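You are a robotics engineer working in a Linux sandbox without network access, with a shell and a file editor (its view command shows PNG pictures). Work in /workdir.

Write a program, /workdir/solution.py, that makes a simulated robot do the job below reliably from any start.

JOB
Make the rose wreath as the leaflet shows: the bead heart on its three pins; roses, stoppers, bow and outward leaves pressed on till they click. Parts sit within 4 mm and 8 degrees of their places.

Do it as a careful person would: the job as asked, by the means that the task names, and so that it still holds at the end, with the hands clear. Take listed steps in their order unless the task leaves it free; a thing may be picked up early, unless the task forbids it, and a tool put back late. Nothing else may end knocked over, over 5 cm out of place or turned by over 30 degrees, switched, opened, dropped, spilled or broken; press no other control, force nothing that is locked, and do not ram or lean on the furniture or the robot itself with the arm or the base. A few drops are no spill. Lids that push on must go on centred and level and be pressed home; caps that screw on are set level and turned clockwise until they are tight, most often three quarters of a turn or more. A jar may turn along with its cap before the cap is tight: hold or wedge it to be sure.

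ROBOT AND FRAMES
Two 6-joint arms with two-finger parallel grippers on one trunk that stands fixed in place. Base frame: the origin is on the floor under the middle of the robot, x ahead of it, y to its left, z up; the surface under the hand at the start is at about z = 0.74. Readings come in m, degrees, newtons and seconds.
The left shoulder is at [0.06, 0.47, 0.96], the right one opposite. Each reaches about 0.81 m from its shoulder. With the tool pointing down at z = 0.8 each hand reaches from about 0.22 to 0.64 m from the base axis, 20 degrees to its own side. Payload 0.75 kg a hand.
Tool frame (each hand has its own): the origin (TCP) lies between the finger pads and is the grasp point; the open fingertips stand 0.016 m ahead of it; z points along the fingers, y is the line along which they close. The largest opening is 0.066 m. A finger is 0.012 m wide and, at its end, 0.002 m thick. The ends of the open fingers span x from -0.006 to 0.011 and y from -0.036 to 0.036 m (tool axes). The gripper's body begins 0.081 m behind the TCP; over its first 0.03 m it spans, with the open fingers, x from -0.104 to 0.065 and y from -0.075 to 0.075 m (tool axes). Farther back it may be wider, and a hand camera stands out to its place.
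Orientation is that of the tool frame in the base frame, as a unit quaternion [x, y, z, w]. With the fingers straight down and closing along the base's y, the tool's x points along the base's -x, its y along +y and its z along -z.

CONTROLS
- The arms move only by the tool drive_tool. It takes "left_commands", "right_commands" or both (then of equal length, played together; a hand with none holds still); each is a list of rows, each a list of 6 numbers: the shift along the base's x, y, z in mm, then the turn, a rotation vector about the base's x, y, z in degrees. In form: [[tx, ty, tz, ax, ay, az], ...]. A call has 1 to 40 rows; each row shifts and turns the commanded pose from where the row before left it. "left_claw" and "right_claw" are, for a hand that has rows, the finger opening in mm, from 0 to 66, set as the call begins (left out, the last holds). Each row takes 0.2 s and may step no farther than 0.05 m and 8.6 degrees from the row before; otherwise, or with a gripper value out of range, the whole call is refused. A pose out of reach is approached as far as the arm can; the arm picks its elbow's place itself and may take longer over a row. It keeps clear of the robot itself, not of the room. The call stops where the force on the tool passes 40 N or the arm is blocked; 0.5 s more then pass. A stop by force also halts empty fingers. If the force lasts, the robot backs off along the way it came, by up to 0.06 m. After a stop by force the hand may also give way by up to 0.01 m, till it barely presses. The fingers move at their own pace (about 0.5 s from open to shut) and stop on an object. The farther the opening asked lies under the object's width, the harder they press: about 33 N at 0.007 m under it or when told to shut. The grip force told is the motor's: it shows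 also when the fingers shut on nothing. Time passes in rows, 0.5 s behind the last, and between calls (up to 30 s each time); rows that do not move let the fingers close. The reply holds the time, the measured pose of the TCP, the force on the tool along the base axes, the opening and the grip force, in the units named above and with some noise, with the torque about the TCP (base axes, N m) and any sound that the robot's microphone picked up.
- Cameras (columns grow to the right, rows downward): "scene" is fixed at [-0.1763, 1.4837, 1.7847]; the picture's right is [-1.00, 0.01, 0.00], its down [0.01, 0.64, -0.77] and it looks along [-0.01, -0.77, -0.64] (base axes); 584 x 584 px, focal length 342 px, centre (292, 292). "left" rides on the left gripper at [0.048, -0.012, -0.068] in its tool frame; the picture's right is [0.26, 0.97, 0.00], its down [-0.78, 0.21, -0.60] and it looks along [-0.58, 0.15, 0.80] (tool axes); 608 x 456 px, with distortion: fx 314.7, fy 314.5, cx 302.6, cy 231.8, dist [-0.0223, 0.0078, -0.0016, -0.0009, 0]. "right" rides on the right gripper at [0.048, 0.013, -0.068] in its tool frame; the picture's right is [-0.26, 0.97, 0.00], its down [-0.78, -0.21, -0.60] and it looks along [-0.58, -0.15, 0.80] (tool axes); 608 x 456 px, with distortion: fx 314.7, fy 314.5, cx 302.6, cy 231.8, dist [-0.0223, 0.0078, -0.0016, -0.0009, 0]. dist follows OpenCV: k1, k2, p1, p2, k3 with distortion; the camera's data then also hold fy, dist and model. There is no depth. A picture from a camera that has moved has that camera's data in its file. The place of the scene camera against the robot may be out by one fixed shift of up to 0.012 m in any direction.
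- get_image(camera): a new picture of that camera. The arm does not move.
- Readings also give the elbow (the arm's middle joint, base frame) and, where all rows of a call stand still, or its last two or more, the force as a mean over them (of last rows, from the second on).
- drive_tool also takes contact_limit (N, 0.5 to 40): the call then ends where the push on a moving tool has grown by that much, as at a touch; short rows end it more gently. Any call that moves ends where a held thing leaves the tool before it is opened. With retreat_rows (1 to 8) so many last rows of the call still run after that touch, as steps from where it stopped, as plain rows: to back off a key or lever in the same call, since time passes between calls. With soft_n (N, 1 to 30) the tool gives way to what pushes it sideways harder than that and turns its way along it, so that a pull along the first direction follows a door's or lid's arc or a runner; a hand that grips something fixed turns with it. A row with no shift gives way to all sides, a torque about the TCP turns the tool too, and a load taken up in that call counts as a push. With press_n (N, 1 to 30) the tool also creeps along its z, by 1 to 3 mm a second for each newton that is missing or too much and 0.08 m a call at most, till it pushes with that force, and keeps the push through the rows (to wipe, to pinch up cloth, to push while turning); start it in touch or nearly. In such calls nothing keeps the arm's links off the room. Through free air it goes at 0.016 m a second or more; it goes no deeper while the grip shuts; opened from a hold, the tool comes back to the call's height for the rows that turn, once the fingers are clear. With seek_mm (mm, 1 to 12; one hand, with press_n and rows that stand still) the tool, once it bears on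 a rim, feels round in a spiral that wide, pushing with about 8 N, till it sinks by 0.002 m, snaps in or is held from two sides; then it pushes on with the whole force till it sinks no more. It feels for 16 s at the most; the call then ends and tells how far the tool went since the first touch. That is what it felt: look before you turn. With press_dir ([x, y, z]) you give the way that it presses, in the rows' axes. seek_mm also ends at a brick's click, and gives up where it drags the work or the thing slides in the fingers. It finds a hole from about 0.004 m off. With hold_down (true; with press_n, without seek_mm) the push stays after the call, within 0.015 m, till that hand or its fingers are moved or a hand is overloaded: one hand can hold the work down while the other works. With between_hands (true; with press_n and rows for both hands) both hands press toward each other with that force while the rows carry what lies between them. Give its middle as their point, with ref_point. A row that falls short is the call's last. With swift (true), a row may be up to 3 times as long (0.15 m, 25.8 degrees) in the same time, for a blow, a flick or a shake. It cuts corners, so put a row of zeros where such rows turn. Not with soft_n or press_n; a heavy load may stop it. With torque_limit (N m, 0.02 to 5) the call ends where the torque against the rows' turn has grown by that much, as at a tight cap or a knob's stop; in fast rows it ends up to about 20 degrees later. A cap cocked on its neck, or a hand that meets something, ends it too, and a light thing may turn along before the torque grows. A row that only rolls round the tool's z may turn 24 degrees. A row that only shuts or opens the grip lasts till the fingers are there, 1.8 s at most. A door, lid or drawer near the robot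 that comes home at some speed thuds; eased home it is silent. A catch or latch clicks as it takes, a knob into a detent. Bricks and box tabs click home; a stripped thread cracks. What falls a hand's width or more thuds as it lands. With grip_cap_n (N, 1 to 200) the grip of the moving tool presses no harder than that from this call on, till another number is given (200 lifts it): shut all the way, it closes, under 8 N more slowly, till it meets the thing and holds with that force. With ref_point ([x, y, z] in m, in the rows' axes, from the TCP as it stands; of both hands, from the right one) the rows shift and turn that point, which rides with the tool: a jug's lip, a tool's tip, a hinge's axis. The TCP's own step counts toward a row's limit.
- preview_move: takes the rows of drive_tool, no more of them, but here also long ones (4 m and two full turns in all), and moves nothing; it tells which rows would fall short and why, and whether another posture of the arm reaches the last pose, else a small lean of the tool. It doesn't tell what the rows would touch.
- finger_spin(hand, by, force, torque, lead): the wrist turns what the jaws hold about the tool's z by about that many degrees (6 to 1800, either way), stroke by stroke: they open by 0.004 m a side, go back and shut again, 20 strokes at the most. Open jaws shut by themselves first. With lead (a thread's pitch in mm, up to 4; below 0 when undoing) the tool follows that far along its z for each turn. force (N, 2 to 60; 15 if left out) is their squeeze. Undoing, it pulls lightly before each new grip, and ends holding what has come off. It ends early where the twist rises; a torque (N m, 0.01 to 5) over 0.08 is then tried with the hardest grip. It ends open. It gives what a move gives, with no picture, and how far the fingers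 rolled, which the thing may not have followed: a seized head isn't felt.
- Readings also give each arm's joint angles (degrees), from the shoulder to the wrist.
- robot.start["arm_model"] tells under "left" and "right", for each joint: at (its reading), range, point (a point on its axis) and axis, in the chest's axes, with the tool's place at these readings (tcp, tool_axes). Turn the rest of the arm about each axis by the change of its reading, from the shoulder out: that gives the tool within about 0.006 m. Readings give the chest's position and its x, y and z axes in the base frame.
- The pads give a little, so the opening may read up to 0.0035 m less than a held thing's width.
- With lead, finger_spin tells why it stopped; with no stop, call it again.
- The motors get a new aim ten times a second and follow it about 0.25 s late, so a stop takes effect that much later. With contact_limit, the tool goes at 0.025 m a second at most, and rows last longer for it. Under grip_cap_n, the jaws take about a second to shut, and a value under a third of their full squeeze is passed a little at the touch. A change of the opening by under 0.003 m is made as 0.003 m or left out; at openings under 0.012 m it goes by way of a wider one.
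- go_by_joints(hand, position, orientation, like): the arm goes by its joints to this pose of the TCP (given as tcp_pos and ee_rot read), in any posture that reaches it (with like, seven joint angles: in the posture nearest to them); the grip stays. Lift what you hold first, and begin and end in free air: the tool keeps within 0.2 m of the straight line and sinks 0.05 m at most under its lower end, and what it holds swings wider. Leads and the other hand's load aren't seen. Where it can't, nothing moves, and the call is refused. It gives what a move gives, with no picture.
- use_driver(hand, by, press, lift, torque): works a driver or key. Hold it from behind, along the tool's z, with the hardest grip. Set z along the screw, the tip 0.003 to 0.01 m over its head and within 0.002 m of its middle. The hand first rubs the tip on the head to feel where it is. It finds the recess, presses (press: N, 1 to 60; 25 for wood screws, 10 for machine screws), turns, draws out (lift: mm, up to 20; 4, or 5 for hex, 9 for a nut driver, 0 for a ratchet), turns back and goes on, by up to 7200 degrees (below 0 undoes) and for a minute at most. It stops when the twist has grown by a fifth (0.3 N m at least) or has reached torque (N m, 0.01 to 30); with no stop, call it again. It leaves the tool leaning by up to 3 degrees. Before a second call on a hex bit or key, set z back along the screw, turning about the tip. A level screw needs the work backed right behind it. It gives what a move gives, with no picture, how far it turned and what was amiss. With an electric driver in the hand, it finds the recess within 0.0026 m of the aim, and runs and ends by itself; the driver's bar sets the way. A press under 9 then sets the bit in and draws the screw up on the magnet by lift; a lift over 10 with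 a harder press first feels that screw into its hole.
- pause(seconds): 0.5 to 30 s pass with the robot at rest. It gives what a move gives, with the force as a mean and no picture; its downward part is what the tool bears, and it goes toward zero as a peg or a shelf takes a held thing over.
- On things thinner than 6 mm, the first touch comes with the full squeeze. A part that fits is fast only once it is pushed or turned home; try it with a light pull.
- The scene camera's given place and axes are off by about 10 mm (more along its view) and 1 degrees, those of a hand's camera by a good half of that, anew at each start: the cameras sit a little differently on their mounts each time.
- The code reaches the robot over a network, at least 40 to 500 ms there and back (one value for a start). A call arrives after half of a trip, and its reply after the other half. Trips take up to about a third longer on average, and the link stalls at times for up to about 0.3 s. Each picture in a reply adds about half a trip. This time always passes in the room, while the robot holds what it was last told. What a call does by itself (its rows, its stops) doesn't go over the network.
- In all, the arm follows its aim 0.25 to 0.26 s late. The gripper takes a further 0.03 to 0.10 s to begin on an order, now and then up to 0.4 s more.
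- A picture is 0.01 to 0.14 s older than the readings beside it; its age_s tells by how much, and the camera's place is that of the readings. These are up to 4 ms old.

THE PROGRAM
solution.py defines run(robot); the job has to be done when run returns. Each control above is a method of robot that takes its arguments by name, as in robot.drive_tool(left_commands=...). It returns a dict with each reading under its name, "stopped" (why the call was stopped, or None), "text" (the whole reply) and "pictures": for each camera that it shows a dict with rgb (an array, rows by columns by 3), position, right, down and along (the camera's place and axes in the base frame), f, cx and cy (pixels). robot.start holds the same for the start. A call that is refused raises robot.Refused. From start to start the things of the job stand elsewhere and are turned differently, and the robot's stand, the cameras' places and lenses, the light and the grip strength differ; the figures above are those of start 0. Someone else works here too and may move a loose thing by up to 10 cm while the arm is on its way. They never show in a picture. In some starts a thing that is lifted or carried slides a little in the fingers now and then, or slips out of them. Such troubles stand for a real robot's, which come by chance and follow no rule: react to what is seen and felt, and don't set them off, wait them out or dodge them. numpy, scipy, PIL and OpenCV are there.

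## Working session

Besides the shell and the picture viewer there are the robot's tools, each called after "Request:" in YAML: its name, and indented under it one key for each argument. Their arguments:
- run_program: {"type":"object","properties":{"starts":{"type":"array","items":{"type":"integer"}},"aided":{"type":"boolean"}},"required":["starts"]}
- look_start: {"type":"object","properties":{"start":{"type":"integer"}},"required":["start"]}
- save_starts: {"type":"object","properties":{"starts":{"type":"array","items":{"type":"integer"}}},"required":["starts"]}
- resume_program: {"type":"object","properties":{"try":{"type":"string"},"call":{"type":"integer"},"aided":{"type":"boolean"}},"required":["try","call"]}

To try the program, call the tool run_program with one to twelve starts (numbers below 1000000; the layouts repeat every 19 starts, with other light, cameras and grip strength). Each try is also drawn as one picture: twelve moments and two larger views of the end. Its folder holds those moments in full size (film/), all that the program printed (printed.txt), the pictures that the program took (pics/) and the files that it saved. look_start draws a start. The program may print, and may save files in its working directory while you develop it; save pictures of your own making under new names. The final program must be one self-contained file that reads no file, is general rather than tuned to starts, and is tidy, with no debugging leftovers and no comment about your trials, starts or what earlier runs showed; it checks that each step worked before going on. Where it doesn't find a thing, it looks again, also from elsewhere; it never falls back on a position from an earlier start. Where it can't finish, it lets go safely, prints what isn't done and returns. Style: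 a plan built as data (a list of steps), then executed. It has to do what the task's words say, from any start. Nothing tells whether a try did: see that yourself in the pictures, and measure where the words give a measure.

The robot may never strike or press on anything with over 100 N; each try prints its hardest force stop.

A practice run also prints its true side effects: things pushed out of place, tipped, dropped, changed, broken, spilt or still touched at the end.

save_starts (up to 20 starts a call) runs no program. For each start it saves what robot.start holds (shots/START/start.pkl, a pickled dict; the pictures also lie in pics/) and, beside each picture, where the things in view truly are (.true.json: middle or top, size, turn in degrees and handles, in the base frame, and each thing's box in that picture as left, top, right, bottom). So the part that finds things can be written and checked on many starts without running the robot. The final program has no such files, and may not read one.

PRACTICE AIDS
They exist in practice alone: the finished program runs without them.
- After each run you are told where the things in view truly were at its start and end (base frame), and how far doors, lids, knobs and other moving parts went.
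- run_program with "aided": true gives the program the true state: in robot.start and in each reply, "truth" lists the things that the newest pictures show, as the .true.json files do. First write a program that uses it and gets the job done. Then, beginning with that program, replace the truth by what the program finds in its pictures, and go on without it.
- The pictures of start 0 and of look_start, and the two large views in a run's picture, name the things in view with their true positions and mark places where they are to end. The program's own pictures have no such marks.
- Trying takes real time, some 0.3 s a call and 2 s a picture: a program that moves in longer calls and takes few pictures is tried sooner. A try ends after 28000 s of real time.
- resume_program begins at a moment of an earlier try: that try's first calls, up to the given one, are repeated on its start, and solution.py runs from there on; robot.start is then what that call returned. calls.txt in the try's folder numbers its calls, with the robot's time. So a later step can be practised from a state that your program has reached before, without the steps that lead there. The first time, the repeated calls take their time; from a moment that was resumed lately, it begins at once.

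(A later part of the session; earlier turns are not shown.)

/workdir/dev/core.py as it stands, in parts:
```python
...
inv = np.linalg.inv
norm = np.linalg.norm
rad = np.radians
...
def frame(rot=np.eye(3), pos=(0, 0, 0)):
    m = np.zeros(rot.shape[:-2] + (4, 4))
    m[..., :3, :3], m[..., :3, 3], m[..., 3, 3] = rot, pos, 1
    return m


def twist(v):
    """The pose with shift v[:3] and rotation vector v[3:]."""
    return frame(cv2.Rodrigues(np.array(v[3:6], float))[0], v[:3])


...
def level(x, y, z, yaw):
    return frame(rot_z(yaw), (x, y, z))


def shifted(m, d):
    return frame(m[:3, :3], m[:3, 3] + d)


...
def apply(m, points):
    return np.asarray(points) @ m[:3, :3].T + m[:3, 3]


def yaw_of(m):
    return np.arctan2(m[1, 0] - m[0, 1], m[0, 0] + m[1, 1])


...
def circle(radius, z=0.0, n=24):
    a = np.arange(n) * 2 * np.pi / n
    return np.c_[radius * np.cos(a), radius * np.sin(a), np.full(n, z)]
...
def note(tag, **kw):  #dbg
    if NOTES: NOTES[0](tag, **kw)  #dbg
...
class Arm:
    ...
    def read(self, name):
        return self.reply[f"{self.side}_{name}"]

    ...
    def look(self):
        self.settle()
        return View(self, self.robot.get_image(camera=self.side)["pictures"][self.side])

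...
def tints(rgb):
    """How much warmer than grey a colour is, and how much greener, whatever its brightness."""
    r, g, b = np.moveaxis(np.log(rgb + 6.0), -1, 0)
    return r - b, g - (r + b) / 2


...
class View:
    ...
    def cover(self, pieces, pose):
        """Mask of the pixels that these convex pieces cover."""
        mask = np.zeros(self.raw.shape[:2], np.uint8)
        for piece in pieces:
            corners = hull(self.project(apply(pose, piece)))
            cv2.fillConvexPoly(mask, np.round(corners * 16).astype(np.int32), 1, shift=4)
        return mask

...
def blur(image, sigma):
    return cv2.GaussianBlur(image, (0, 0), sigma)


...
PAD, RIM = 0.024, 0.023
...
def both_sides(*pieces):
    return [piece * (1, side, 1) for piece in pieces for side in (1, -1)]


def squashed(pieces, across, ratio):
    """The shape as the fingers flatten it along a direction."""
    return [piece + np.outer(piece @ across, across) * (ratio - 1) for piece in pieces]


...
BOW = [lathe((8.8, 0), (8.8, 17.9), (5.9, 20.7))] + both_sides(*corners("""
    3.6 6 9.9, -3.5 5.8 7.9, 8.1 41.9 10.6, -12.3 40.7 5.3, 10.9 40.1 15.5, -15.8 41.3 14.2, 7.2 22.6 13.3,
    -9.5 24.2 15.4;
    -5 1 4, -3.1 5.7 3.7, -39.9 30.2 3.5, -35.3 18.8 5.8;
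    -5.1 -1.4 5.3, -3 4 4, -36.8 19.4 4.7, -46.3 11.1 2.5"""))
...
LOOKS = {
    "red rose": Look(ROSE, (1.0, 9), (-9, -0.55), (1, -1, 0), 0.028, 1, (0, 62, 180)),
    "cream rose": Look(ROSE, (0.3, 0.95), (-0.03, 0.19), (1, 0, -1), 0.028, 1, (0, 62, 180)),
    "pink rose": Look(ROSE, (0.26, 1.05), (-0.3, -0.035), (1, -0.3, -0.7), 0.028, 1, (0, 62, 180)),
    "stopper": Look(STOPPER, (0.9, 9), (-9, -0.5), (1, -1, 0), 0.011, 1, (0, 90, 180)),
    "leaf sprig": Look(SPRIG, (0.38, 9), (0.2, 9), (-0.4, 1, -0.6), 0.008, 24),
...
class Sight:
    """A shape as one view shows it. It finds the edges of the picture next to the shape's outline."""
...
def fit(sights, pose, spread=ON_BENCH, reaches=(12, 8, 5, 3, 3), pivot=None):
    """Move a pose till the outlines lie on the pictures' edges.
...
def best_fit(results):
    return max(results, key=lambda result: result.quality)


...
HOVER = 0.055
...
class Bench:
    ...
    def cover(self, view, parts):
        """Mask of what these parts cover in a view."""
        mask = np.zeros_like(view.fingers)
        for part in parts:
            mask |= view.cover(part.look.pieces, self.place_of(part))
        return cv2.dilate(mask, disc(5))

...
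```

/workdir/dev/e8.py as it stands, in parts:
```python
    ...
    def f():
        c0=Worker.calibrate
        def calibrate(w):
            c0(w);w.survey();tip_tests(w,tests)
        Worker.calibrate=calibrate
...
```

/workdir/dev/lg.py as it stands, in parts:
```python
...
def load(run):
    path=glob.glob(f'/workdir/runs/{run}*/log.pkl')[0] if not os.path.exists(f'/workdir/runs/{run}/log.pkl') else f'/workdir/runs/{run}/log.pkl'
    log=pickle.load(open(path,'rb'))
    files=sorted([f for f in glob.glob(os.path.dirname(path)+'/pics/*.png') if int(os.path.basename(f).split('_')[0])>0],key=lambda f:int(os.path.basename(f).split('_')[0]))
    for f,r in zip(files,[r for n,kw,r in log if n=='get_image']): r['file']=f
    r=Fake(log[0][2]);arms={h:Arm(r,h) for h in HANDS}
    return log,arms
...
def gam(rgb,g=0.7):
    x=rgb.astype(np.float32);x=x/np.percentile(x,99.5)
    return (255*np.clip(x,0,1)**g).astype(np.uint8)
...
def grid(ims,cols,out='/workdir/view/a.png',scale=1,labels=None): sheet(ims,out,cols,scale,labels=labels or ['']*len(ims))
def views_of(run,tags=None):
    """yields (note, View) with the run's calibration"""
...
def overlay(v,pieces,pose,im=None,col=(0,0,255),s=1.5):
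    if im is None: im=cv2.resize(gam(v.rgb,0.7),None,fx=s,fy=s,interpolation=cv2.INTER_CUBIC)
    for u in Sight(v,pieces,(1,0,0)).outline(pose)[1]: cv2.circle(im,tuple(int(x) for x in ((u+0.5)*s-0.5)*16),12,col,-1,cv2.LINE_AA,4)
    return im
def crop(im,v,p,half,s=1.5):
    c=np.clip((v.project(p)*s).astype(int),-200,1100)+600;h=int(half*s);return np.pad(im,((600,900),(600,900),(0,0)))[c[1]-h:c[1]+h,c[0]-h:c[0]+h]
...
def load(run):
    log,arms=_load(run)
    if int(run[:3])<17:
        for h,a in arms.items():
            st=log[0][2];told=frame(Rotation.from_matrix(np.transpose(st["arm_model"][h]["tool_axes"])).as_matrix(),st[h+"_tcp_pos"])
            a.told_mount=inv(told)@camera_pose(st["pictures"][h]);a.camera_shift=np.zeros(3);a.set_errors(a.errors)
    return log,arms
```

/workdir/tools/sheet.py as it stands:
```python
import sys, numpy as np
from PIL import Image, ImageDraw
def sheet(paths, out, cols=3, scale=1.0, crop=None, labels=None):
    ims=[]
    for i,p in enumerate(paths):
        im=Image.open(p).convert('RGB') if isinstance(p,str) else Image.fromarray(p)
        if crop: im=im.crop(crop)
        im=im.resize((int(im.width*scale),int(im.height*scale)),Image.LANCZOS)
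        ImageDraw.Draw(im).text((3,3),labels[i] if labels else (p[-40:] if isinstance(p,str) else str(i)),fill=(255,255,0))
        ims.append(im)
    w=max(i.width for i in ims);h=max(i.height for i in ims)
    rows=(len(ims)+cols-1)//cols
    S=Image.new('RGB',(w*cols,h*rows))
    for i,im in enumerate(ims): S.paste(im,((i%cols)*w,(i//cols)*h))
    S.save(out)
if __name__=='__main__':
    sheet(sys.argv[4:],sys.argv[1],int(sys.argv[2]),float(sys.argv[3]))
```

View /workdir/view/a.png

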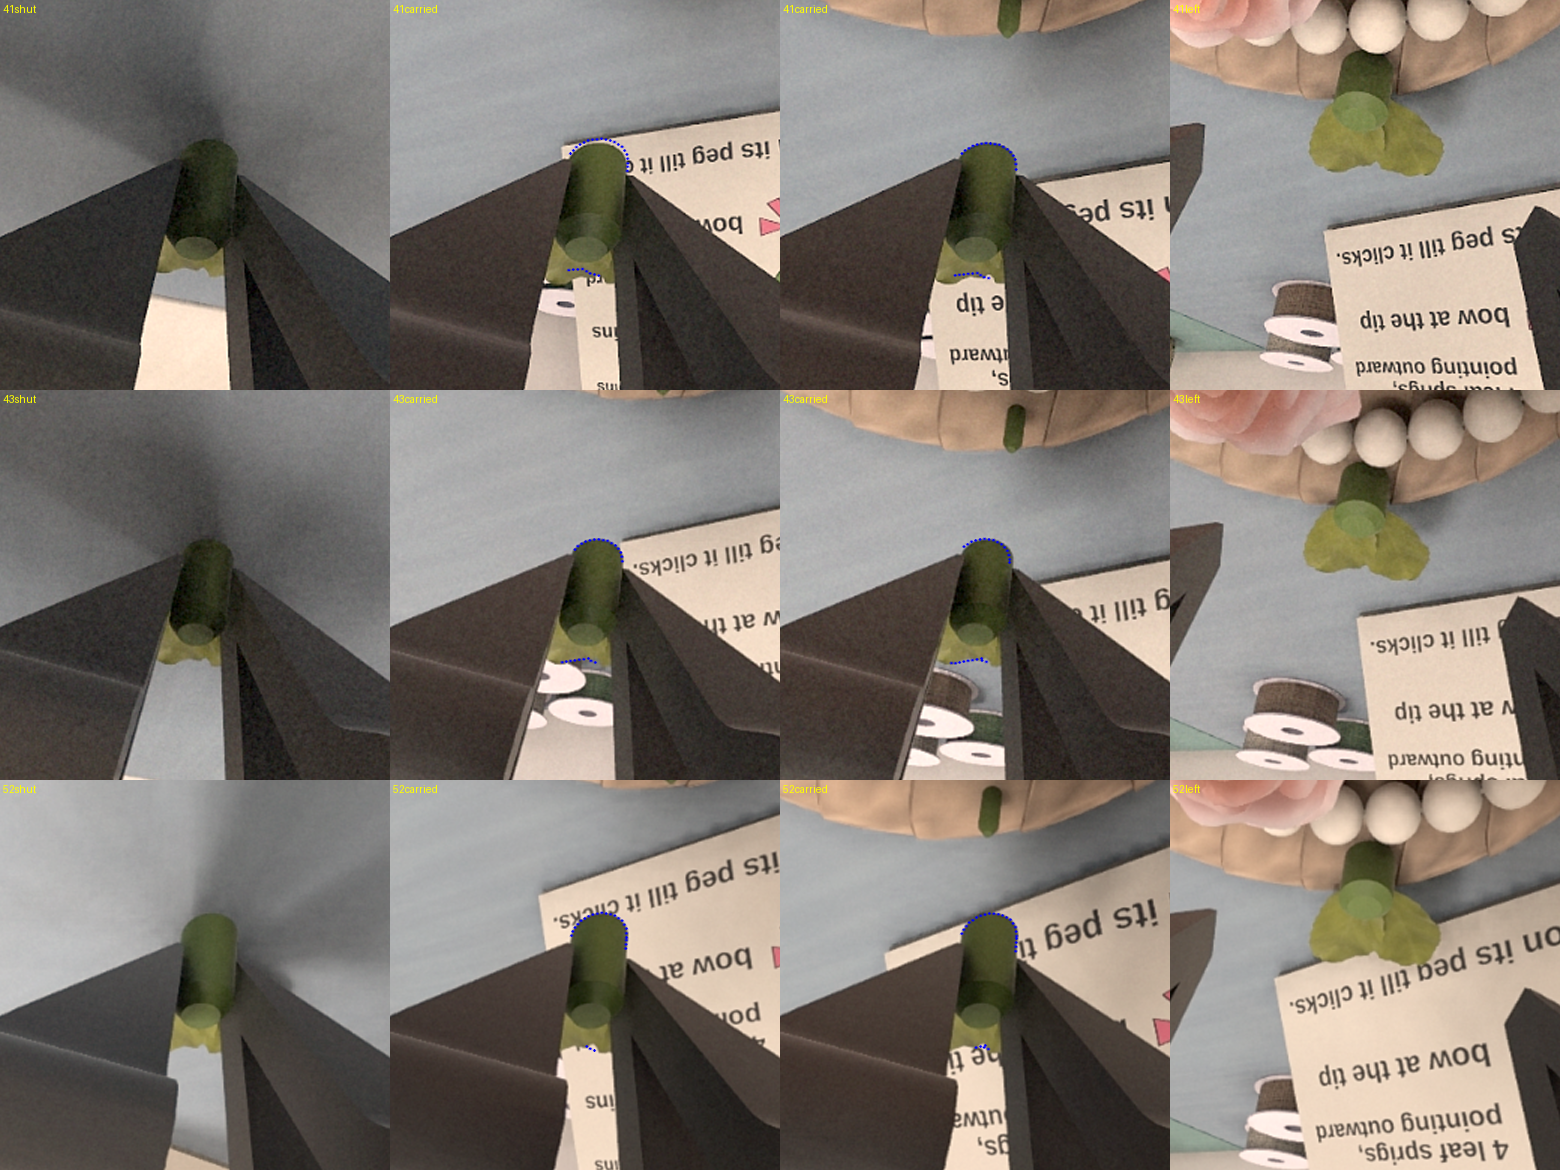

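```bash
cd /workdir; cat > /tmp/b.py <<'E'
import sys; sys.path.insert(0,'/workdir/dev')
from lg import *
import re
from multiprocessing import Pool
def one(run):
    out=[]
    try: V,arms,form=views_of(run,('hover','shut','carried','left'))
    except Exception as e: return out
    T=open(f'/workdir/runs/{run}/out.txt').read()
    blocks=[b for b in re.split(r'\n(?=(?:red rose|cream rose|pink rose|stopper|leaf sprig|bow|bead heart) \[)',T)[1:] if '   points' in b]
    lefts=[i for i,v in enumerate(V) if v.note['tag']=='left']
    if len(blocks)!=len(lefts): return out
    num=lambda l:[float(x) for x in re.findall(r'-?\d+\.\d+',l)]
    for b,i in zip(blocks,lefts):
        v=V[i];kind=v.note['kind'];look=LOOKS[kind]
        j=max(k for k in range(i) if V[k].note['tag']=='shut');s=V[j]
        L=b.split('\n');F=[num(l) for l in L if l.startswith('   form')];H=[num(l) for l in L if l.startswith('   held')];S=[num(l) for l in L if l.startswith('   shut')][-1];A=[num(l) for l in L if l.startswith('   at')][-1]
        g0=inv(s.tool)@s.note['pose']
        c=V[i-1];
        # form pose at the left view
        out.append(dict(run=run,kind=kind,slot=v.note['slot'],g0=g0,F=F,H=H,S=S,A=A,P=num([l for l in L if l.startswith('   points')][0]),views=V[j-1:i+1],form=form,side=v.arm.side))
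    return out
runs=sorted(os.path.basename(p) for p in glob.glob('/workdir/runs/01[789]_*')+glob.glob('/workdir/runs/020_*'))
with Pool(8) as p: R=sum(p.map(one,runs),[])
for r in R:
    for v in r['views']: v.arm.robot=None;v.arm.reply=None
pickle.dump(R,open('/tmp/leaves.pkl','wb'));print(len(R))
E
python3 /tmp/b.py; nproc; grep -n "def locate_form" -A32 src/h_bench.py
```

```text
133
2
166:    def locate_form(self, views, slot, without=None):
167-        """Take up the form's place anew, from its outline and its free pegs, above all the one at this slot."""
168-        def stands_at(peg, pose):
169-            return norm(peg.mean(0)[:2] - pose[:2, 3]) < 0.005
170-
171-        free = [peg for peg in PEG_SHAPES if not any(stands_at(peg, part.slot) for part in self.placed)]
172-        own = [peg for peg in free if stands_at(peg, slot)]
173-        outlines, pegs = [], []
174-        for view in views:
175-            hidden = self.cover(view, self.others(without))
176-            outlines.append(Sight(view, FORM, LOOKS["form"].mix, hidden, 0.3))
177-            pegs += [Sight(view, some, (-1, 0, 0), hidden, weight) for some, weight in ((free, 1), (own, 2)) if some]
178-        spread = np.array([0.003, 0.003, 1e-5, 1e-4, 1e-4, 0.01])
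179-        for shift in [(0, 0, 0), *circle(0.011, n=6)]:
180-            rough = fit(outlines, shifted(self.form, shift), spread, (20, 12), self.form @ slot)
181-            result = fit(outlines + pegs, rough.pose, spread, (8, 5, 3, 3), rough.pose @ slot)
182-            say("   form", (result.pose @ slot - self.form @ slot)[:2, 3] * 1e3, np.degrees(yaw_of(result.pose)), "q", result.quality, result.seen)  #dbg
183-            if result.quality > 0.6:
184-                self.form = result.pose
185-                return True
186-        return False
187-
188-    def find_form(self, views):
189-        """Find the form again, even if it has been moved far."""
190-        if not self.locate_form(views, np.eye(4)):
191-            for _, pose in spot(views, "form", Area.around(self.form[:3, 3], 0.35), 0.3)[:1]:
192-                outlines = [Sight(view, FORM, LOOKS["form"].mix) for view in views]
193-                self.form = fit(outlines, pose, reaches=(16, 12, 8)).pose
194-                self.locate_form(views, np.eye(4))
195-        if distance(self.form, self.form_home) > 0.045:
196-            self.form_home = home_for(self.form)
197-
198-    # -- the loose parts
```

```bash
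cd /workdir; cat > /tmp/c.py <<'E'
import sys; sys.path.insert(0,'/workdir/dev')
from lg import *
R=pickle.load(open('/tmp/leaves.pkl','rb'));rows=[]
for r in R:
    v=r['views'][-1];look=LOOKS[r['kind']];t=v.tool
    press=frame(t[:3,:3],t[:3,3]-HOVER*((0,0,1)-t[:3,2]*(1,1,0)));p=(press@r['g0'])[:3,3]
    yaw=rad(r['F'][-1][2])+yaw_of(r['slot']);seat=level(p[0],p[1],r['form'][2,3]+RIM,yaw)
    res=best_fit(fit([Sight(v,look.pieces,look.mix)],shifted(seat,d),np.array([.003,.003,.0005,.005,.005,.2]),(16,12,8,5,3,3)) for d in [(0,0,0),*circle(0.005,n=4)])
    r['err']=np.degrees(yaw_of(inv(seat)@res.pose));r['q']=res.quality
    g=r['g0'];tool=inv(g)
    r['lean']=np.degrees(np.arcsin(-g[0,2]));r['heading']=np.degrees(np.arctan2(-tool[0,1],tool[1,1]))
    # rolls about the part's own axis: tool-frame rotation vectors projected on part z
    r['shut']=r['S'][5];r['est']=r['shut']+np.dot(r['H'][-1][3:6],g[:3,2]);r['true']=r['est']+r['err']
    rows.append(r)
pickle.dump(R,open('/tmp/leaves.pkl','wb'))
for r in sorted(rows,key=lambda r:(r['kind'],round(r['heading']/15)%24,round(r['lean']))):
    print(r['run'][1:3],r['run'][9:].rjust(2),r['kind'][0],r['side'][0],'h%4.0f l%3.0f'%(r['heading'],r['lean']),'est %5.1f true %5.1f err %5.1f'%(r['est'],r['true'],r['err']),'dy %4.1f'%(r['g0'][1,3]*1e3),'n',r['H'][-1][6],'' if abs(abs(r['err'])-r['P'][0])<0.7 else 'P%.1f'%r['P'][0])
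E
python3 /tmp/c.py
```

```text
17 16 b r h  15 l  0 est   4.4 true   3.8 err  -0.6 dy  3.4 n 0.72 
19 29 b l h  15 l -0 est   3.4 true   4.0 err   0.6 dy  1.3 n 0.73 
20 54 b r h  15 l  0 est   5.1 true   4.2 err  -0.9 dy -2.6 n 0.68 
17 12 b r h  15 l  8 est  -2.6 true  -0.2 err   2.4 dy  2.0 n 0.61 P-2.5
19 36 b r h  15 l  8 est   1.8 true   2.3 err   0.5 dy  2.2 n 0.7 
20 55 b r h  14 l  8 est   3.2 true   4.0 err   0.8 dy  4.9 n 0.64 
20 50 b r h  15 l  9 est  -1.2 true  -0.1 err   1.1 dy  5.3 n 0.58 
17  2 b r h  90 l  8 est   0.8 true   0.6 err  -0.2 dy -0.5 n 0.78 
19 25 b l h 150 l  8 est  -6.3 true  -8.9 err  -2.6 dy -6.0 n 0.66 
19 23 b l h 165 l -1 est   0.2 true  -1.4 err  -1.6 dy  0.6 n 0.63 
20 52 b l h 165 l -1 est  -1.6 true  -3.3 err  -1.7 dy  1.7 n 0.56 
19 22 b l h 165 l -0 est  -1.4 true  -3.2 err  -1.8 dy -1.3 n 0.5 
19 28 b l h 165 l -0 est   0.2 true  -2.1 err  -2.3 dy  0.8 n 0.55 
19 34 b l h 165 l -0 est  -2.1 true  -4.4 err  -2.2 dy  1.6 n 0.68 
19 37 b l h 165 l -0 est  -0.7 true  -3.8 err  -3.1 dy  1.7 n 0.68 
20 41 b l h 165 l -0 est   2.1 true  -2.8 err  -4.9 dy -0.8 n 0.33 
20 42 b l h 165 l  0 est   4.2 true   2.5 err  -1.7 dy  2.7 n 0.78 
20 46 b r h 165 l  0 est  -2.7 true  -2.6 err   0.1 dy  2.3 n 0.82 
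20 49 b l h 165 l -0 est  -1.9 true  -3.2 err  -1.3 dy  2.7 n 0.57 
19 20 b r h-165 l -1 est   1.9 true   3.7 err   1.8 dy  1.4 n 0.67 
19 32 b r h-165 l -1 est   0.9 true   5.0 err   4.1 dy -2.1 n 0.5 
20 40 b r h-165 l -1 est   0.7 true   3.1 err   2.4 dy  2.2 n 0.66 
19 26 b l h-165 l  0 est   4.4 true   6.1 err   1.7 dy  0.5 n 0.74 
20 43 b r h-165 l  0 est   0.2 true  -0.1 err  -0.3 dy  2.0 n 0.65 
17 11 b l h -90 l  8 est  -0.6 true   0.0 err   0.7 dy  0.1 n 0.67 P-0.7
20 38 b l h -15 l  0 est  -4.2 true  -5.0 err  -0.8 dy  0.1 n 0.73 
17 16 l r h  -0 l-10 est  -4.1 true  -6.0 err  -2.0 dy -1.2 n 0.85 
19 26 l l h  -0 l-10 est  -0.2 true  -1.6 err  -1.4 dy -0.0 n 0.88 
20 54 l r h  -0 l-10 est  -2.7 true  -0.9 err   1.8 dy -2.3 n 0.77 
20 38 l l h   0 l -1 est  -1.3 true  -1.4 err  -0.1 dy -0.1 n 0.86 
20 54 l l h   0 l -1 est  -0.1 true   0.1 err   0.2 dy -0.3 n 0.75 
17 11 l r h   0 l -0 est  -0.8 true  -1.4 err  -0.6 dy -0.6 n 0.89 
17 12 l l h   0 l  0 est   0.1 true  -0.3 err  -0.4 dy -0.5 n 0.9 
17 12 l l h  -0 l  0 est   0.2 true  -0.9 err  -1.1 dy  0.2 n 0.92 
17 12 l r h   0 l  0 est   1.0 true   2.8 err   1.7 dy  1.3 n 0.8 P-1.8
17 13 l r h  -0 l -0 est  -1.3 true  -1.9 err  -0.6 dy -1.3 n 0.44 
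17 13 l r h  -0 l -0 est  -0.6 true  -1.0 err  -0.4 dy -0.9 n 0.86 
17 16 l l h   1 l  0 est  -0.0 true  -2.2 err  -2.2 dy -0.1 n 0.84 
17  2 l r h   0 l  0 est   0.2 true   0.1 err  -0.1 dy  0.3 n 0.84 
19 20 l r h   0 l -0 est  -1.3 true  -1.2 err   0.1 dy -0.7 n 0.75 
19 22 l l h   0 l  0 est   1.9 true   1.7 err  -0.1 dy  0.6 n 0.87 
19 22 l l h  -0 l -0 est  -1.6 true  -2.5 err  -1.0 dy -1.2 n 0.8 
19 22 l r h  -0 l -0 est   0.4 true   0.7 err   0.3 dy -1.4 n 0.85 
19 23 l l h  -0 l  0 est   0.5 true   0.5 err   0.0 dy  0.0 n 0.87 
19 23 l r h   0 l -0 est   1.3 true   2.1 err   0.9 dy  1.5 n 0.88 
19 25 l l h   0 l -0 est  -1.1 true  -1.7 err  -0.5 dy -1.3 n 0.86 
19 26 l l h   0 l -0 est  -0.7 true  -0.3 err   0.4 dy -0.5 n 0.72 
19 26 l r h  -0 l -0 est   0.2 true   0.7 err   0.5 dy  0.6 n 0.88 
19 28 l l h   1 l -0 est   0.0 true  -0.4 err  -0.4 dy  0.9 n 0.88 
19 28 l l h   0 l  0 est   0.1 true  -1.0 err  -1.1 dy -0.7 n 0.85 
19 28 l r h   0 l  0 est  -0.8 true  -3.1 err  -2.3 dy -1.4 n 0.75 
19 29 l l h   0 l -0 est  -2.3 true  -6.5 err  -4.2 dy  1.1 n 0.82 
19 29 l l h   0 l  0 est   1.3 true   1.0 err  -0.3 dy  0.2 n 0.88 
19 29 l r h   0 l -0 est  -1.6 true  -2.5 err  -0.9 dy -1.2 n 0.82 
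19 32 l l h  -0 l  0 est   1.1 true   0.8 err  -0.3 dy -0.8 n 0.9 
19 32 l r h   0 l -0 est  -1.2 true  -2.1 err  -1.0 dy -1.5 n 0.85 
19 34 l l h  -0 l  0 est   0.8 true   0.3 err  -0.5 dy -0.6 n 0.86 
19 34 l r h  -0 l -0 est  -0.8 true  -1.1 err  -0.3 dy -0.8 n 0.86 
19 36 l l h  -0 l -0 est   0.3 true   0.0 err  -0.3 dy -0.1 n 0.89 
19 37 l l h  -0 l  0 est  -0.1 true  -0.7 err  -0.6 dy  0.1 n 0.89 
19 37 l r h   0 l  0 est   0.9 true  -0.5 err  -1.4 dy -0.1 n 0.77 
20 38 l l h   0 l  0 est  -0.9 true  -1.8 err  -0.9 dy -2.1 n 0.87 
20 40 l l h   0 l -0 est  -1.1 true  -1.9 err  -0.8 dy -0.6 n 0.86 
20 41 l l h  -0 l  0 est  -0.7 true  -1.0 err  -0.3 dy -0.6 n 0.82 
20 41 l l h  -0 l -0 est   4.0 true   3.8 err  -0.2 dy  0.1 n 0.86 
20 41 l r h  -0 l -0 est  -5.6 true  -7.6 err  -2.0 dy -0.4 n 0.88 
20 42 l l h   1 l -0 est   1.5 true   0.9 err  -0.6 dy  0.4 n 0.84 
20 42 l r h  -0 l -0 est  -0.3 true  -0.5 err  -0.2 dy -1.0 n 0.87 
20 43 l l h   0 l -0 est  -1.2 true  -2.9 err  -1.7 dy -0.9 n 0.82 
20 43 l r h  -0 l  0 est  -3.3 true  -0.9 err   2.4 dy -0.5 n 0.84 
20 46 l l h  -0 l  0 est  -0.1 true  -1.0 err  -0.9 dy  0.1 n 0.88 
20 46 l r h   0 l -0 est  -4.1 true  -6.7 err  -2.6 dy -0.7 n 0.84 
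20 49 l r h   0 l -0 est   3.2 true   2.9 err  -0.3 dy  1.0 n 0.84 
20 50 l l h   0 l  0 est   0.0 true  -0.5 err  -0.6 dy -0.9 n 0.87 
20 50 l l h   0 l -0 est  -1.3 true  -2.8 err  -1.5 dy -2.0 n 0.87 
20 50 l r h  -0 l -0 est  -3.7 true  -3.0 err   0.7 dy -2.0 n 0.87 
20 52 l l h   0 l -0 est   0.3 true  -1.2 err  -1.4 dy -0.6 n 0.85 
20 52 l r h  -0 l -0 est   0.3 true   1.1 err   0.9 dy  1.0 n 0.88 
20 55 l l h  -0 l -0 est   1.8 true   1.8 err  -0.0 dy  0.1 n 0.9 
20 55 l r h   0 l -0 est  -4.3 true  -3.2 err   1.1 dy -1.8 n 0.9 
17 16 l l h   0 l  1 est   0.1 true  -0.8 err  -0.8 dy -0.0 n 0.87 
17  2 l r h  -0 l  1 est   1.3 true   3.2 err   1.9 dy  2.3 n 0.84 P-1.9
19 37 l l h   0 l  1 est  -0.2 true  -0.1 err   0.0 dy -1.4 n 0.88 
20 40 l r h   0 l  1 est   1.1 true   1.5 err   0.5 dy  0.4 n 0.89 
20 38 l l h   1 l  7 est   2.8 true   2.2 err  -0.6 dy -0.1 n 0.85 
17 13 l r h   0 l  8 est   1.2 true   1.9 err   0.7 dy  0.6 n 0.85 P-0.9
19 25 l r h   0 l  8 est   0.6 true   0.2 err  -0.4 dy  0.1 n 0.86 
20 54 l l h  -0 l  8 est  -4.8 true  -4.6 err   0.2 dy -1.2 n 0.9 
20 54 l r h  -0 l  8 est   0.2 true   1.0 err   0.8 dy  0.8 n 0.89 
19 20 l l h  -0 l 16 est   0.7 true  -7.3 err  -8.0 dy -1.1 n 0.74 
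17 16 l r h  -0 l 22 est  -0.9 true  -2.5 err  -1.5 dy -0.8 n 0.86 
19 26 l l h  -0 l 26 est  -1.6 true  -7.6 err  -6.0 dy -0.7 n 0.79 
19 32 l l h   0 l 26 est   1.2 true   1.2 err   0.1 dy  1.3 n 0.87 
20 42 l l h   0 l 26 est   2.4 true   1.2 err  -1.2 dy -0.6 n 0.76 
17 12 l l h  -0 l 27 est   0.3 true  -1.0 err  -1.2 dy -1.1 n 0.87 
19 23 l l h  -1 l 27 est  -1.1 true   1.5 err   2.7 dy  1.4 n 0.84 
19 36 l l h  -0 l 27 est  -0.8 true  -1.3 err  -0.4 dy -1.3 n 0.83 
17  2 l r h  15 l 28 est   0.9 true   0.3 err  -0.6 dy  0.6 n 0.66 
20 46 l l h 180 l -1 est   7.0 true   8.6 err   1.6 dy  0.2 n 0.88 
19 20 l l h-180 l -0 est  -1.7 true  -1.4 err   0.3 dy  0.2 n 0.86 
19 23 l l h 180 l  0 est  -0.8 true  -1.5 err  -0.7 dy  0.2 n 0.83 
19 25 l l h-180 l  0 est  -2.5 true  -1.9 err   0.6 dy  0.6 n 0.76 
19 32 l l h-180 l  0 est   0.3 true   0.4 err   0.1 dy -0.7 n 0.86 
19 34 l l h-180 l  0 est  -0.2 true  -0.3 err  -0.1 dy  0.5 n 0.8 
20 38 l l h 180 l  0 est  -1.1 true  -0.7 err   0.4 dy -0.0 n 0.82 
20 40 l l h 180 l -0 est -11.9 true -12.0 err  -0.1 dy  0.9 n 0.87 
20 49 l l h 180 l  0 est   0.0 true   0.6 err   0.6 dy  0.5 n 0.83 
20 52 l l h-180 l  0 est  -3.3 true  -2.6 err   0.7 dy -0.9 n 0.87 
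20 55 l l h 180 l  0 est  -4.4 true  -3.2 err   1.2 dy  2.0 n 0.82 
17 11 l l h 180 l  1 est  -3.1 true  -2.8 err   0.2 dy  1.9 n 0.79 
20 42 l l h 180 l  1 est  -5.9 true  -6.5 err  -0.7 dy  0.3 n 0.82 
17 11 l l h 180 l  7 est  -1.7 true  -1.9 err  -0.2 dy  1.3 n 0.81 
19 36 l l h-180 l  7 est  -2.9 true  -7.2 err  -4.4 dy  0.6 n 0.56 
20 43 l l h-180 l  7 est  -2.9 true  -2.7 err   0.2 dy  1.7 n 0.84 
20 49 l l h-180 l  7 est  -2.3 true  -2.7 err  -0.4 dy  0.1 n 0.87 
17  2 l l h-180 l 16 est  -0.6 true   0.9 err   1.5 dy -0.3 n 0.83 P-1.5
19 20 l r h -15 l-10 est  -2.9 true  -5.0 err  -2.1 dy -1.9 n 0.62 
20 40 l l h -15 l 22 est   3.3 true   1.7 err  -1.6 dy -0.2 n 0.88 
19 28 l l h -15 l 26 est  -0.5 true  -0.5 err  -0.1 dy  0.1 n 0.77 
19 36 l l h -15 l 26 est   1.3 true   0.4 err  -0.9 dy  0.3 n 0.83 
20 43 l l h -15 l 26 est   3.6 true  -2.9 err  -6.5 dy -0.5 n 0.76 
20 46 l l h -15 l 26 est   1.1 true  -0.6 err  -1.7 dy -1.1 n 0.73 
17 11 l l h -15 l 27 est   0.6 true   0.8 err   0.3 dy -1.5 n 0.79 
19 22 l l h -15 l 27 est  -0.2 true   1.3 err   1.5 dy -0.1 n 0.79 
19 25 l l h -15 l 27 est   1.2 true   0.1 err  -1.1 dy -2.0 n 0.86 
19 29 l l h -15 l 27 est  -0.6 true   0.5 err   1.0 dy -0.9 n 0.82 
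19 34 l l h -15 l 27 est  -0.3 true  -0.1 err   0.3 dy  0.4 n 0.76 
19 37 l l h -15 l 27 est   2.0 true   2.5 err   0.5 dy -0.1 n 0.83 
20 41 l l h -15 l 27 est   8.3 true   2.1 err  -6.1 dy -0.7 n 0.8 
20 49 l l h -14 l 27 est   3.2 true   0.8 err  -2.4 dy -0.2 n 0.85 
20 50 l l h -15 l 27 est   3.9 true   1.4 err  -2.5 dy  0.4 n 0.79 
20 52 l l h -15 l 27 est   7.4 true   2.5 err  -4.9 dy  0.8 n 0.88 
20 55 l l h -15 l 27 est   3.3 true   2.0 err  -1.3 dy -0.2 n 0.85 
```

```bash
cd /workdir; cat > /tmp/d.py <<'E'
import sys; sys.path.insert(0,'/workdir/dev')
from lg import *
R=pickle.load(open('/tmp/leaves.pkl','rb'));ims=[];labels=[]
for r in R:
    if r['kind']=='bow' and r['run'][9:] in('41','37','32','42','46','55','29','25'):
        v=r['views'][-2];g=v.note['grip'];ratio=(v.opening+0.0009)/0.018
        g0=r['g0'];gt=frame(g0[:3,:3],g[:3,3])@level(0,0,0,rad(r['true']))
        im=overlay(v,squashed(BOW,gt[1,:3],ratio),v.tool@gt)
        ims.append(crop(im,v,apply(v.tool,(0,0,0.02)),130));labels.append(r['run'][9:]+' h%.0f err %.1f ratio %.2f'%(r['heading'],r['err'],ratio))
grid(ims,4,labels=labels)
E
python3 /tmp/d.py
```

```text
(no output)
```

View /workdir/view/a.png

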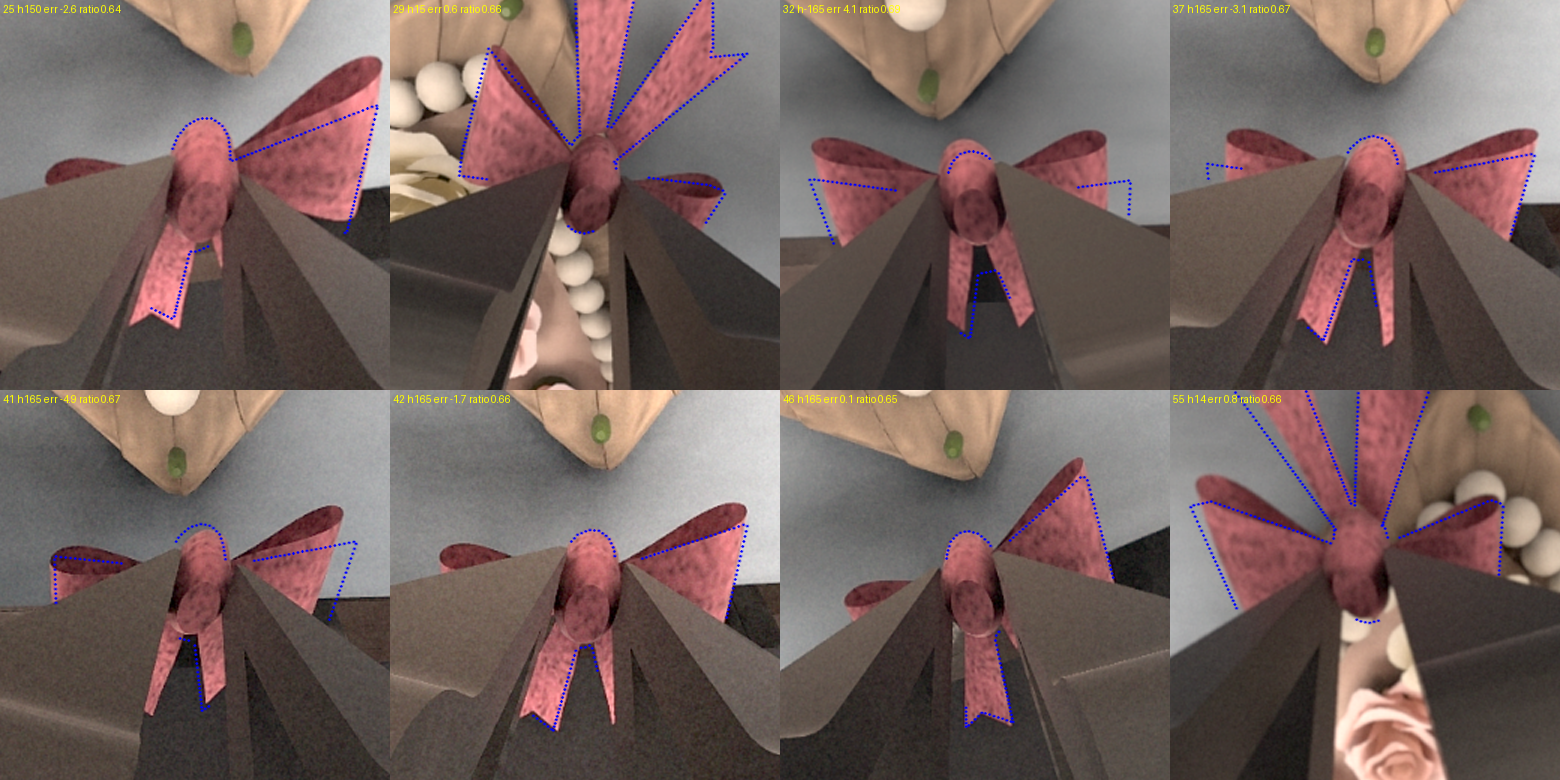

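```bash
cd /workdir; cat > /tmp/d.py <<'E'
import sys; sys.path.insert(0,'/workdir/dev')
from lg import *
R=pickle.load(open('/tmp/leaves.pkl','rb'));ims=[];labels=[]
for r in R:
    if r['kind']=='bow' and r['run'][9:] in('41','32','2','29'):
        v=r['views'][0];s=r['views'][1]
        res=fit([Sight(v,BOW,(1,-1,0))],s.note['pose'])
        im=overlay(v,BOW,res.pose,s=3)
        ims.append(crop(im,v,apply(res.pose,(-0.01,0,0.01)),85,3));labels.append(r['run'][9:]+' h%.0f q %.2f'%(r['heading'],res.quality))
        ims.append(crop(cv2.resize(gam(s.rgb,0.7),None,fx=1.5,fy=1.5,interpolation=cv2.INTER_CUBIC),s,apply(res.pose,(-0.01,0,0.01)),170));labels.append('shut w %.1f'%(s.opening*1e3))
grid(ims,4,labels=labels,scale=0.8)
E
python3 /tmp/d.py; ls dev
```

```text
__pycache__
an1.py
an10.py
an11.py
an12.py
an13.py
an14.py
an15.py
an16.py
an17.py
an18.py
an19.py
an2.py
an20.py
an21.py
an22.py
an23.py
an24.py
an25.py
an26.py
an27.py
an28.py
an29.py
an3.py
an30.py
an31.py
an32.py
an33.py
an34.py
an35.py
an36.py
an37.py
an38.py
an39.py
an4.py
an40.py
an41.py
an42.py
an43.py
an44.py
an45.py
an46.py
an47.py
an48.py
an49.py
an5.py
an50.py
an51.py
an52.py
an53.py
an54.py
an55.py
an56.py
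an57.py
an58.py
an59.py
an6.py
an7.py
an8.py
an9.py
ba1.pkl
ba1.py
ba2.pkl
ba2.py
beads0.pkl
beads1.pkl
bow1.pkl
brief.py
build.py
core.py
e10.py
e3.py
e4.py
e5.py
e6.py
e7.py
e8.py
e9.py
final.py
final_out.py
form1.pkl
gen.py
kin.py
leaf1.pkl
learn.py
lg.py
rec.py
rose0.pkl
rose1.pkl
rose2.pkl
simplan.py
small.pkl
stops.py
views.pkl
x.py
```

View /workdir/view/a.png

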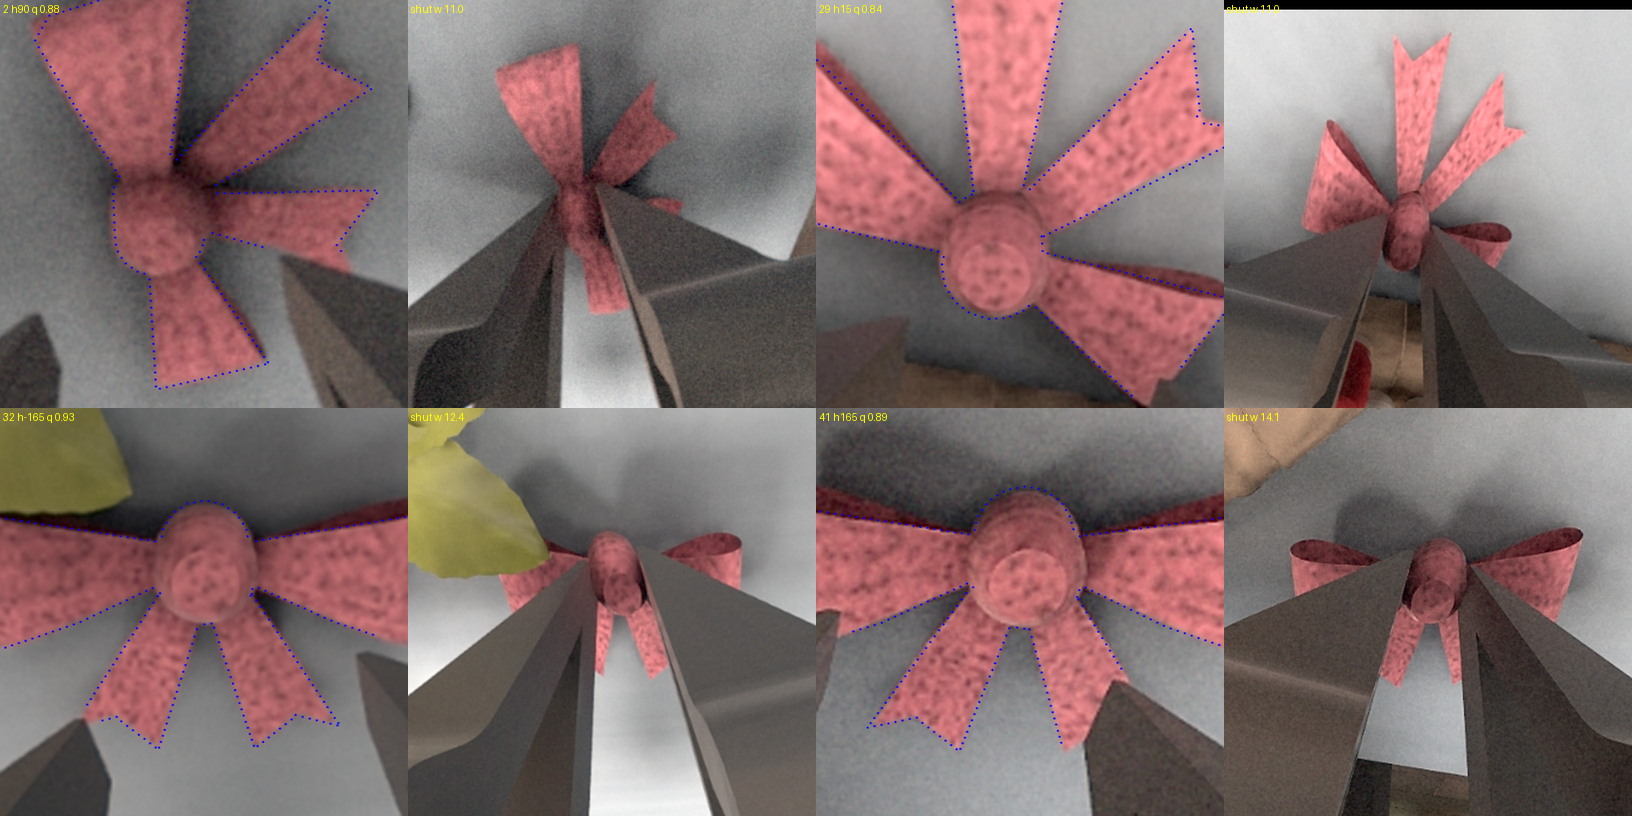

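```bash
cd /workdir; cat > /tmp/d.py <<'E'
import sys; sys.path.insert(0,'/workdir/dev')
from lg import *
from scipy.optimize import minimize
R=[r for r in pickle.load(open('/tmp/leaves.pkl','rb')) if r['kind']=='bow']
def evid(v):
    w,g=tints(blur(v.rgb,0.9));return np.float32((g<-0.2)&(w>0.4))
D=[]
for r in R:
    v=r['views'][-3];g=r['views'][-2].note['grip'];g0=r['g0']
    gt=frame(g0[:3,:3],g[:3,3])@level(0,0,0,rad(r['true']))
    e=(2*evid(v)-1)*(1-v.hidden)
    D.append(dict(r=r,v=v,g=gt,e=np.float32(e),x=np.zeros(7),held=True))
def shape(d,B,x=None):
    x=d['x'] if x is None else x
    ratio=(d['v'].opening+0.0009)/0.018+x[4]*0.03
    g=d['g']@twist(np.r_[x[:3]*1e-3,0,0,rad(x[3])])
    a=g[1,:3];b=np.cross(a,(0,0,1));b/=norm(b)
    P=squashed(squashed(squashed(B,a,ratio),b,1+0.03*x[5]),np.array([0,0,1.]),1+0.03*x[6])
    return P,d['v'].tool@g
def score(d,B,x=None):
    P,m=shape(d,B,x);return (d['v'].cover(P,m)*d['e']).sum()
def descend(f,x,steps,free):
    x=x.copy();best=f(x)
    for s in steps:
        for it in range(6):
            ch=False
            for i in free:
                for sg in(1,-1):
                    y=x.copy();y[i]+=sg*s;c=f(y)
                    if c>best: best,x,ch=c,y,True;break
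            if not ch: break
    return x,best
loop=np.array([[3.6,6,9.9],[-3.5,5.8,7.9],[3.6,6,6],[-3.5,6,5],[10,42,10],[-14,42,10],[10.9,39,15.5],[-15.8,39,14.2],[10.5,39,4],[-14,39,4],[7.2,24,14],[-9.5,24,15],[7,26,3.5],[-9,26,3.5]])
def build(L): return [BOW[0]]+both_sides(L.reshape(-1,3)/1000)+BOW[3:]
L=loop.ravel().copy()
for rnd in range(2):
    B=build(L)
    for d in D: d['x'],d['s']=descend(lambda x:score(d,B,x)-8*(x[3]**2+x[5]**2+x[6]**2),d['x'],(1,0.4),range(7))
    print('sum',sum(d['s'] for d in D),flush=True)
    L,b=descend(lambda L:sum(score(d,build(L)) for d in D)-3*((L-loop.ravel())**2).sum(),L,(1,),range(len(L)))
    print(b,flush=True)
print(L.reshape(-1,3).round(1).tolist())
for d in D: print(d['r']['run'][9:],'h%.0f'%d['r']['heading'],'w %.1f'%(d['v'].opening*1e3),'g',d['r']['S'][8],'w0',d['r']['S'][7],d['x'].round(1),'iou %.2f'%(d['s']/(d['e']>0).sum()))
pickle.dump((L,[d['x'] for d in D]),open('/tmp/bow.pkl','wb'))
E
time python3 /tmp/d.py
```

```text
sum 224182.52000000002
230343.0
sum 230922.28
231808.0
[[2.6, 8.0, 9.9], [0.5, 2.8, 8.9], [2.6, 7.0, 7.0], [-0.5, 8.0, 7.0], [11.0, 42.0, 9.0], [-15.0, 42.0, 10.0], [10.9, 39.0, 15.5], [-14.8, 40.0, 15.2], [11.5, 38.0, 4.0], [-15.0, 38.0, 6.0], [7.2, 25.0, 14.0], [-9.5, 24.0, 15.0], [7.0, 26.0, 3.5], [-7.0, 27.0, 3.5]]
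11 h-90 w 11.2 g 31.8 w0 11.2 [ 0.   0.   0.4 -1.  -1.   0.   0. ] iou 0.46
12 h15 w 10.8 g 32.8 w0 10.8 [-0.4  0.6 -0.4 -0.8  0.  -0.8  1.8] iou 0.82
16 h15 w 11.0 g 32.5 w0 11.5 [ 1.  -0.4 -0.6 -0.4  0.   0.4 -1. ] iou 0.81
2 h90 w 11.0 g 32.7 w0 11.0 [ 0.   0.4 -0.4  0.  -1.   0.   0.2] iou 0.69
20 h-165 w 11.0 g 29.0 w0 11.0 [ 0.   0.4  0.   0.4 -0.4  0.4  0.4] iou 0.94
22 h165 w 10.9 g 32.9 w0 11.0 [-1.4 -1.   0.4 -1.  -0.4  0.4  0. ] iou 0.93
23 h165 w 10.9 g 32.4 w0 10.9 [ 0.  -0.6  1.   0.   0.   0.2 -1. ] iou 0.93
25 h150 w 10.7 g 32.5 w0 10.7 [ 1.  -1.   0.6  2.   0.   1.6 -0.6] iou 0.93
26 h-165 w 11.2 g 33.1 w0 11.2 [-1.  -0.4  0.2 -2.4  0.   0.   0.4] iou 0.76
28 h165 w 11.2 g 30.3 w0 11.2 [ 0.  -1.   0.  -0.6  0.   0.2 -1.4] iou 0.92
29 h15 w 11.0 g 33.1 w0 11.0 [ 0.4  0.4  0.   0.4 -0.4  0.  -1.2] iou 0.85
32 h-165 w 11.3 g 25.9 w0 12.4 [ 2.4  2.4 -2.   2.8 -0.6  0.  -0.8] iou 0.90
34 h165 w 11.0 g 33.1 w0 11.2 [ 0.6 -1.4 -0.4 -1.   0.   1.2 -1.4] iou 0.93
36 h15 w 11.2 g 32.6 w0 11.5 [ 0.4 -0.4 -2.  -1.4  0.   0.4  2. ] iou 0.86
37 h165 w 11.2 g 31.1 w0 11.4 [ 0.  -1.4 -0.4 -0.8 -0.4  1.2  0. ] iou 0.91
38 h-15 w 11.1 g 28.9 w0 11.1 [ 0.6  0.  -0.6  0.6  0.   0.  -1. ] iou 0.85
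40 h-165 w 11.2 g 33.0 w0 10.9 [ 0.4  1.4 -1.   0.8  0.   1.  -0.6] iou 0.92
41 h165 w 11.1 g 25.1 w0 14.1 [-1.   1.   0.   3.4 -0.6 -1.  -2. ] iou 0.84
42 h165 w 11.0 g 31.3 w0 11.0 [ 0.  -0.6 -0.6 -0.4  0.   0.   0.8] iou 0.92
43 h-165 w 11.1 g 33.0 w0 11.1 [ 0.   0.4  0.   0.4  0.  -0.4 -0.2] iou 0.94
46 h165 w 10.8 g 32.8 w0 11.2 [ 0.   0.   1.  -0.4  0.  -0.4 -0.4] iou 0.78
49 h165 w 11.4 g 27.6 w0 11.8 [-1.  -1.4 -1.4 -1.8 -0.6  1.4 -0.2] iou 0.92
50 h15 w 11.0 g 33.6 w0 11.0 [-0.8  0.   1.   0.4  0.  -0.8  0.4] iou 0.81
52 h165 w 10.8 g 32.8 w0 11.1 [ 1.  -1.6  0.  -2.   0.   1.2 -0.2] iou 0.92
54 h15 w 10.8 g 32.3 w0 10.8 [ 1.   0.  -0.4  0.6  0.   0.4  0.8] iou 0.86
55 h14 w 11.0 g 31.1 w0 11.5 [-1.   1.   0.4  0.  -1.   0.   1. ] iou 0.85
real	0m14.077s
user	0m13.850s
sys	0m0.331s
```

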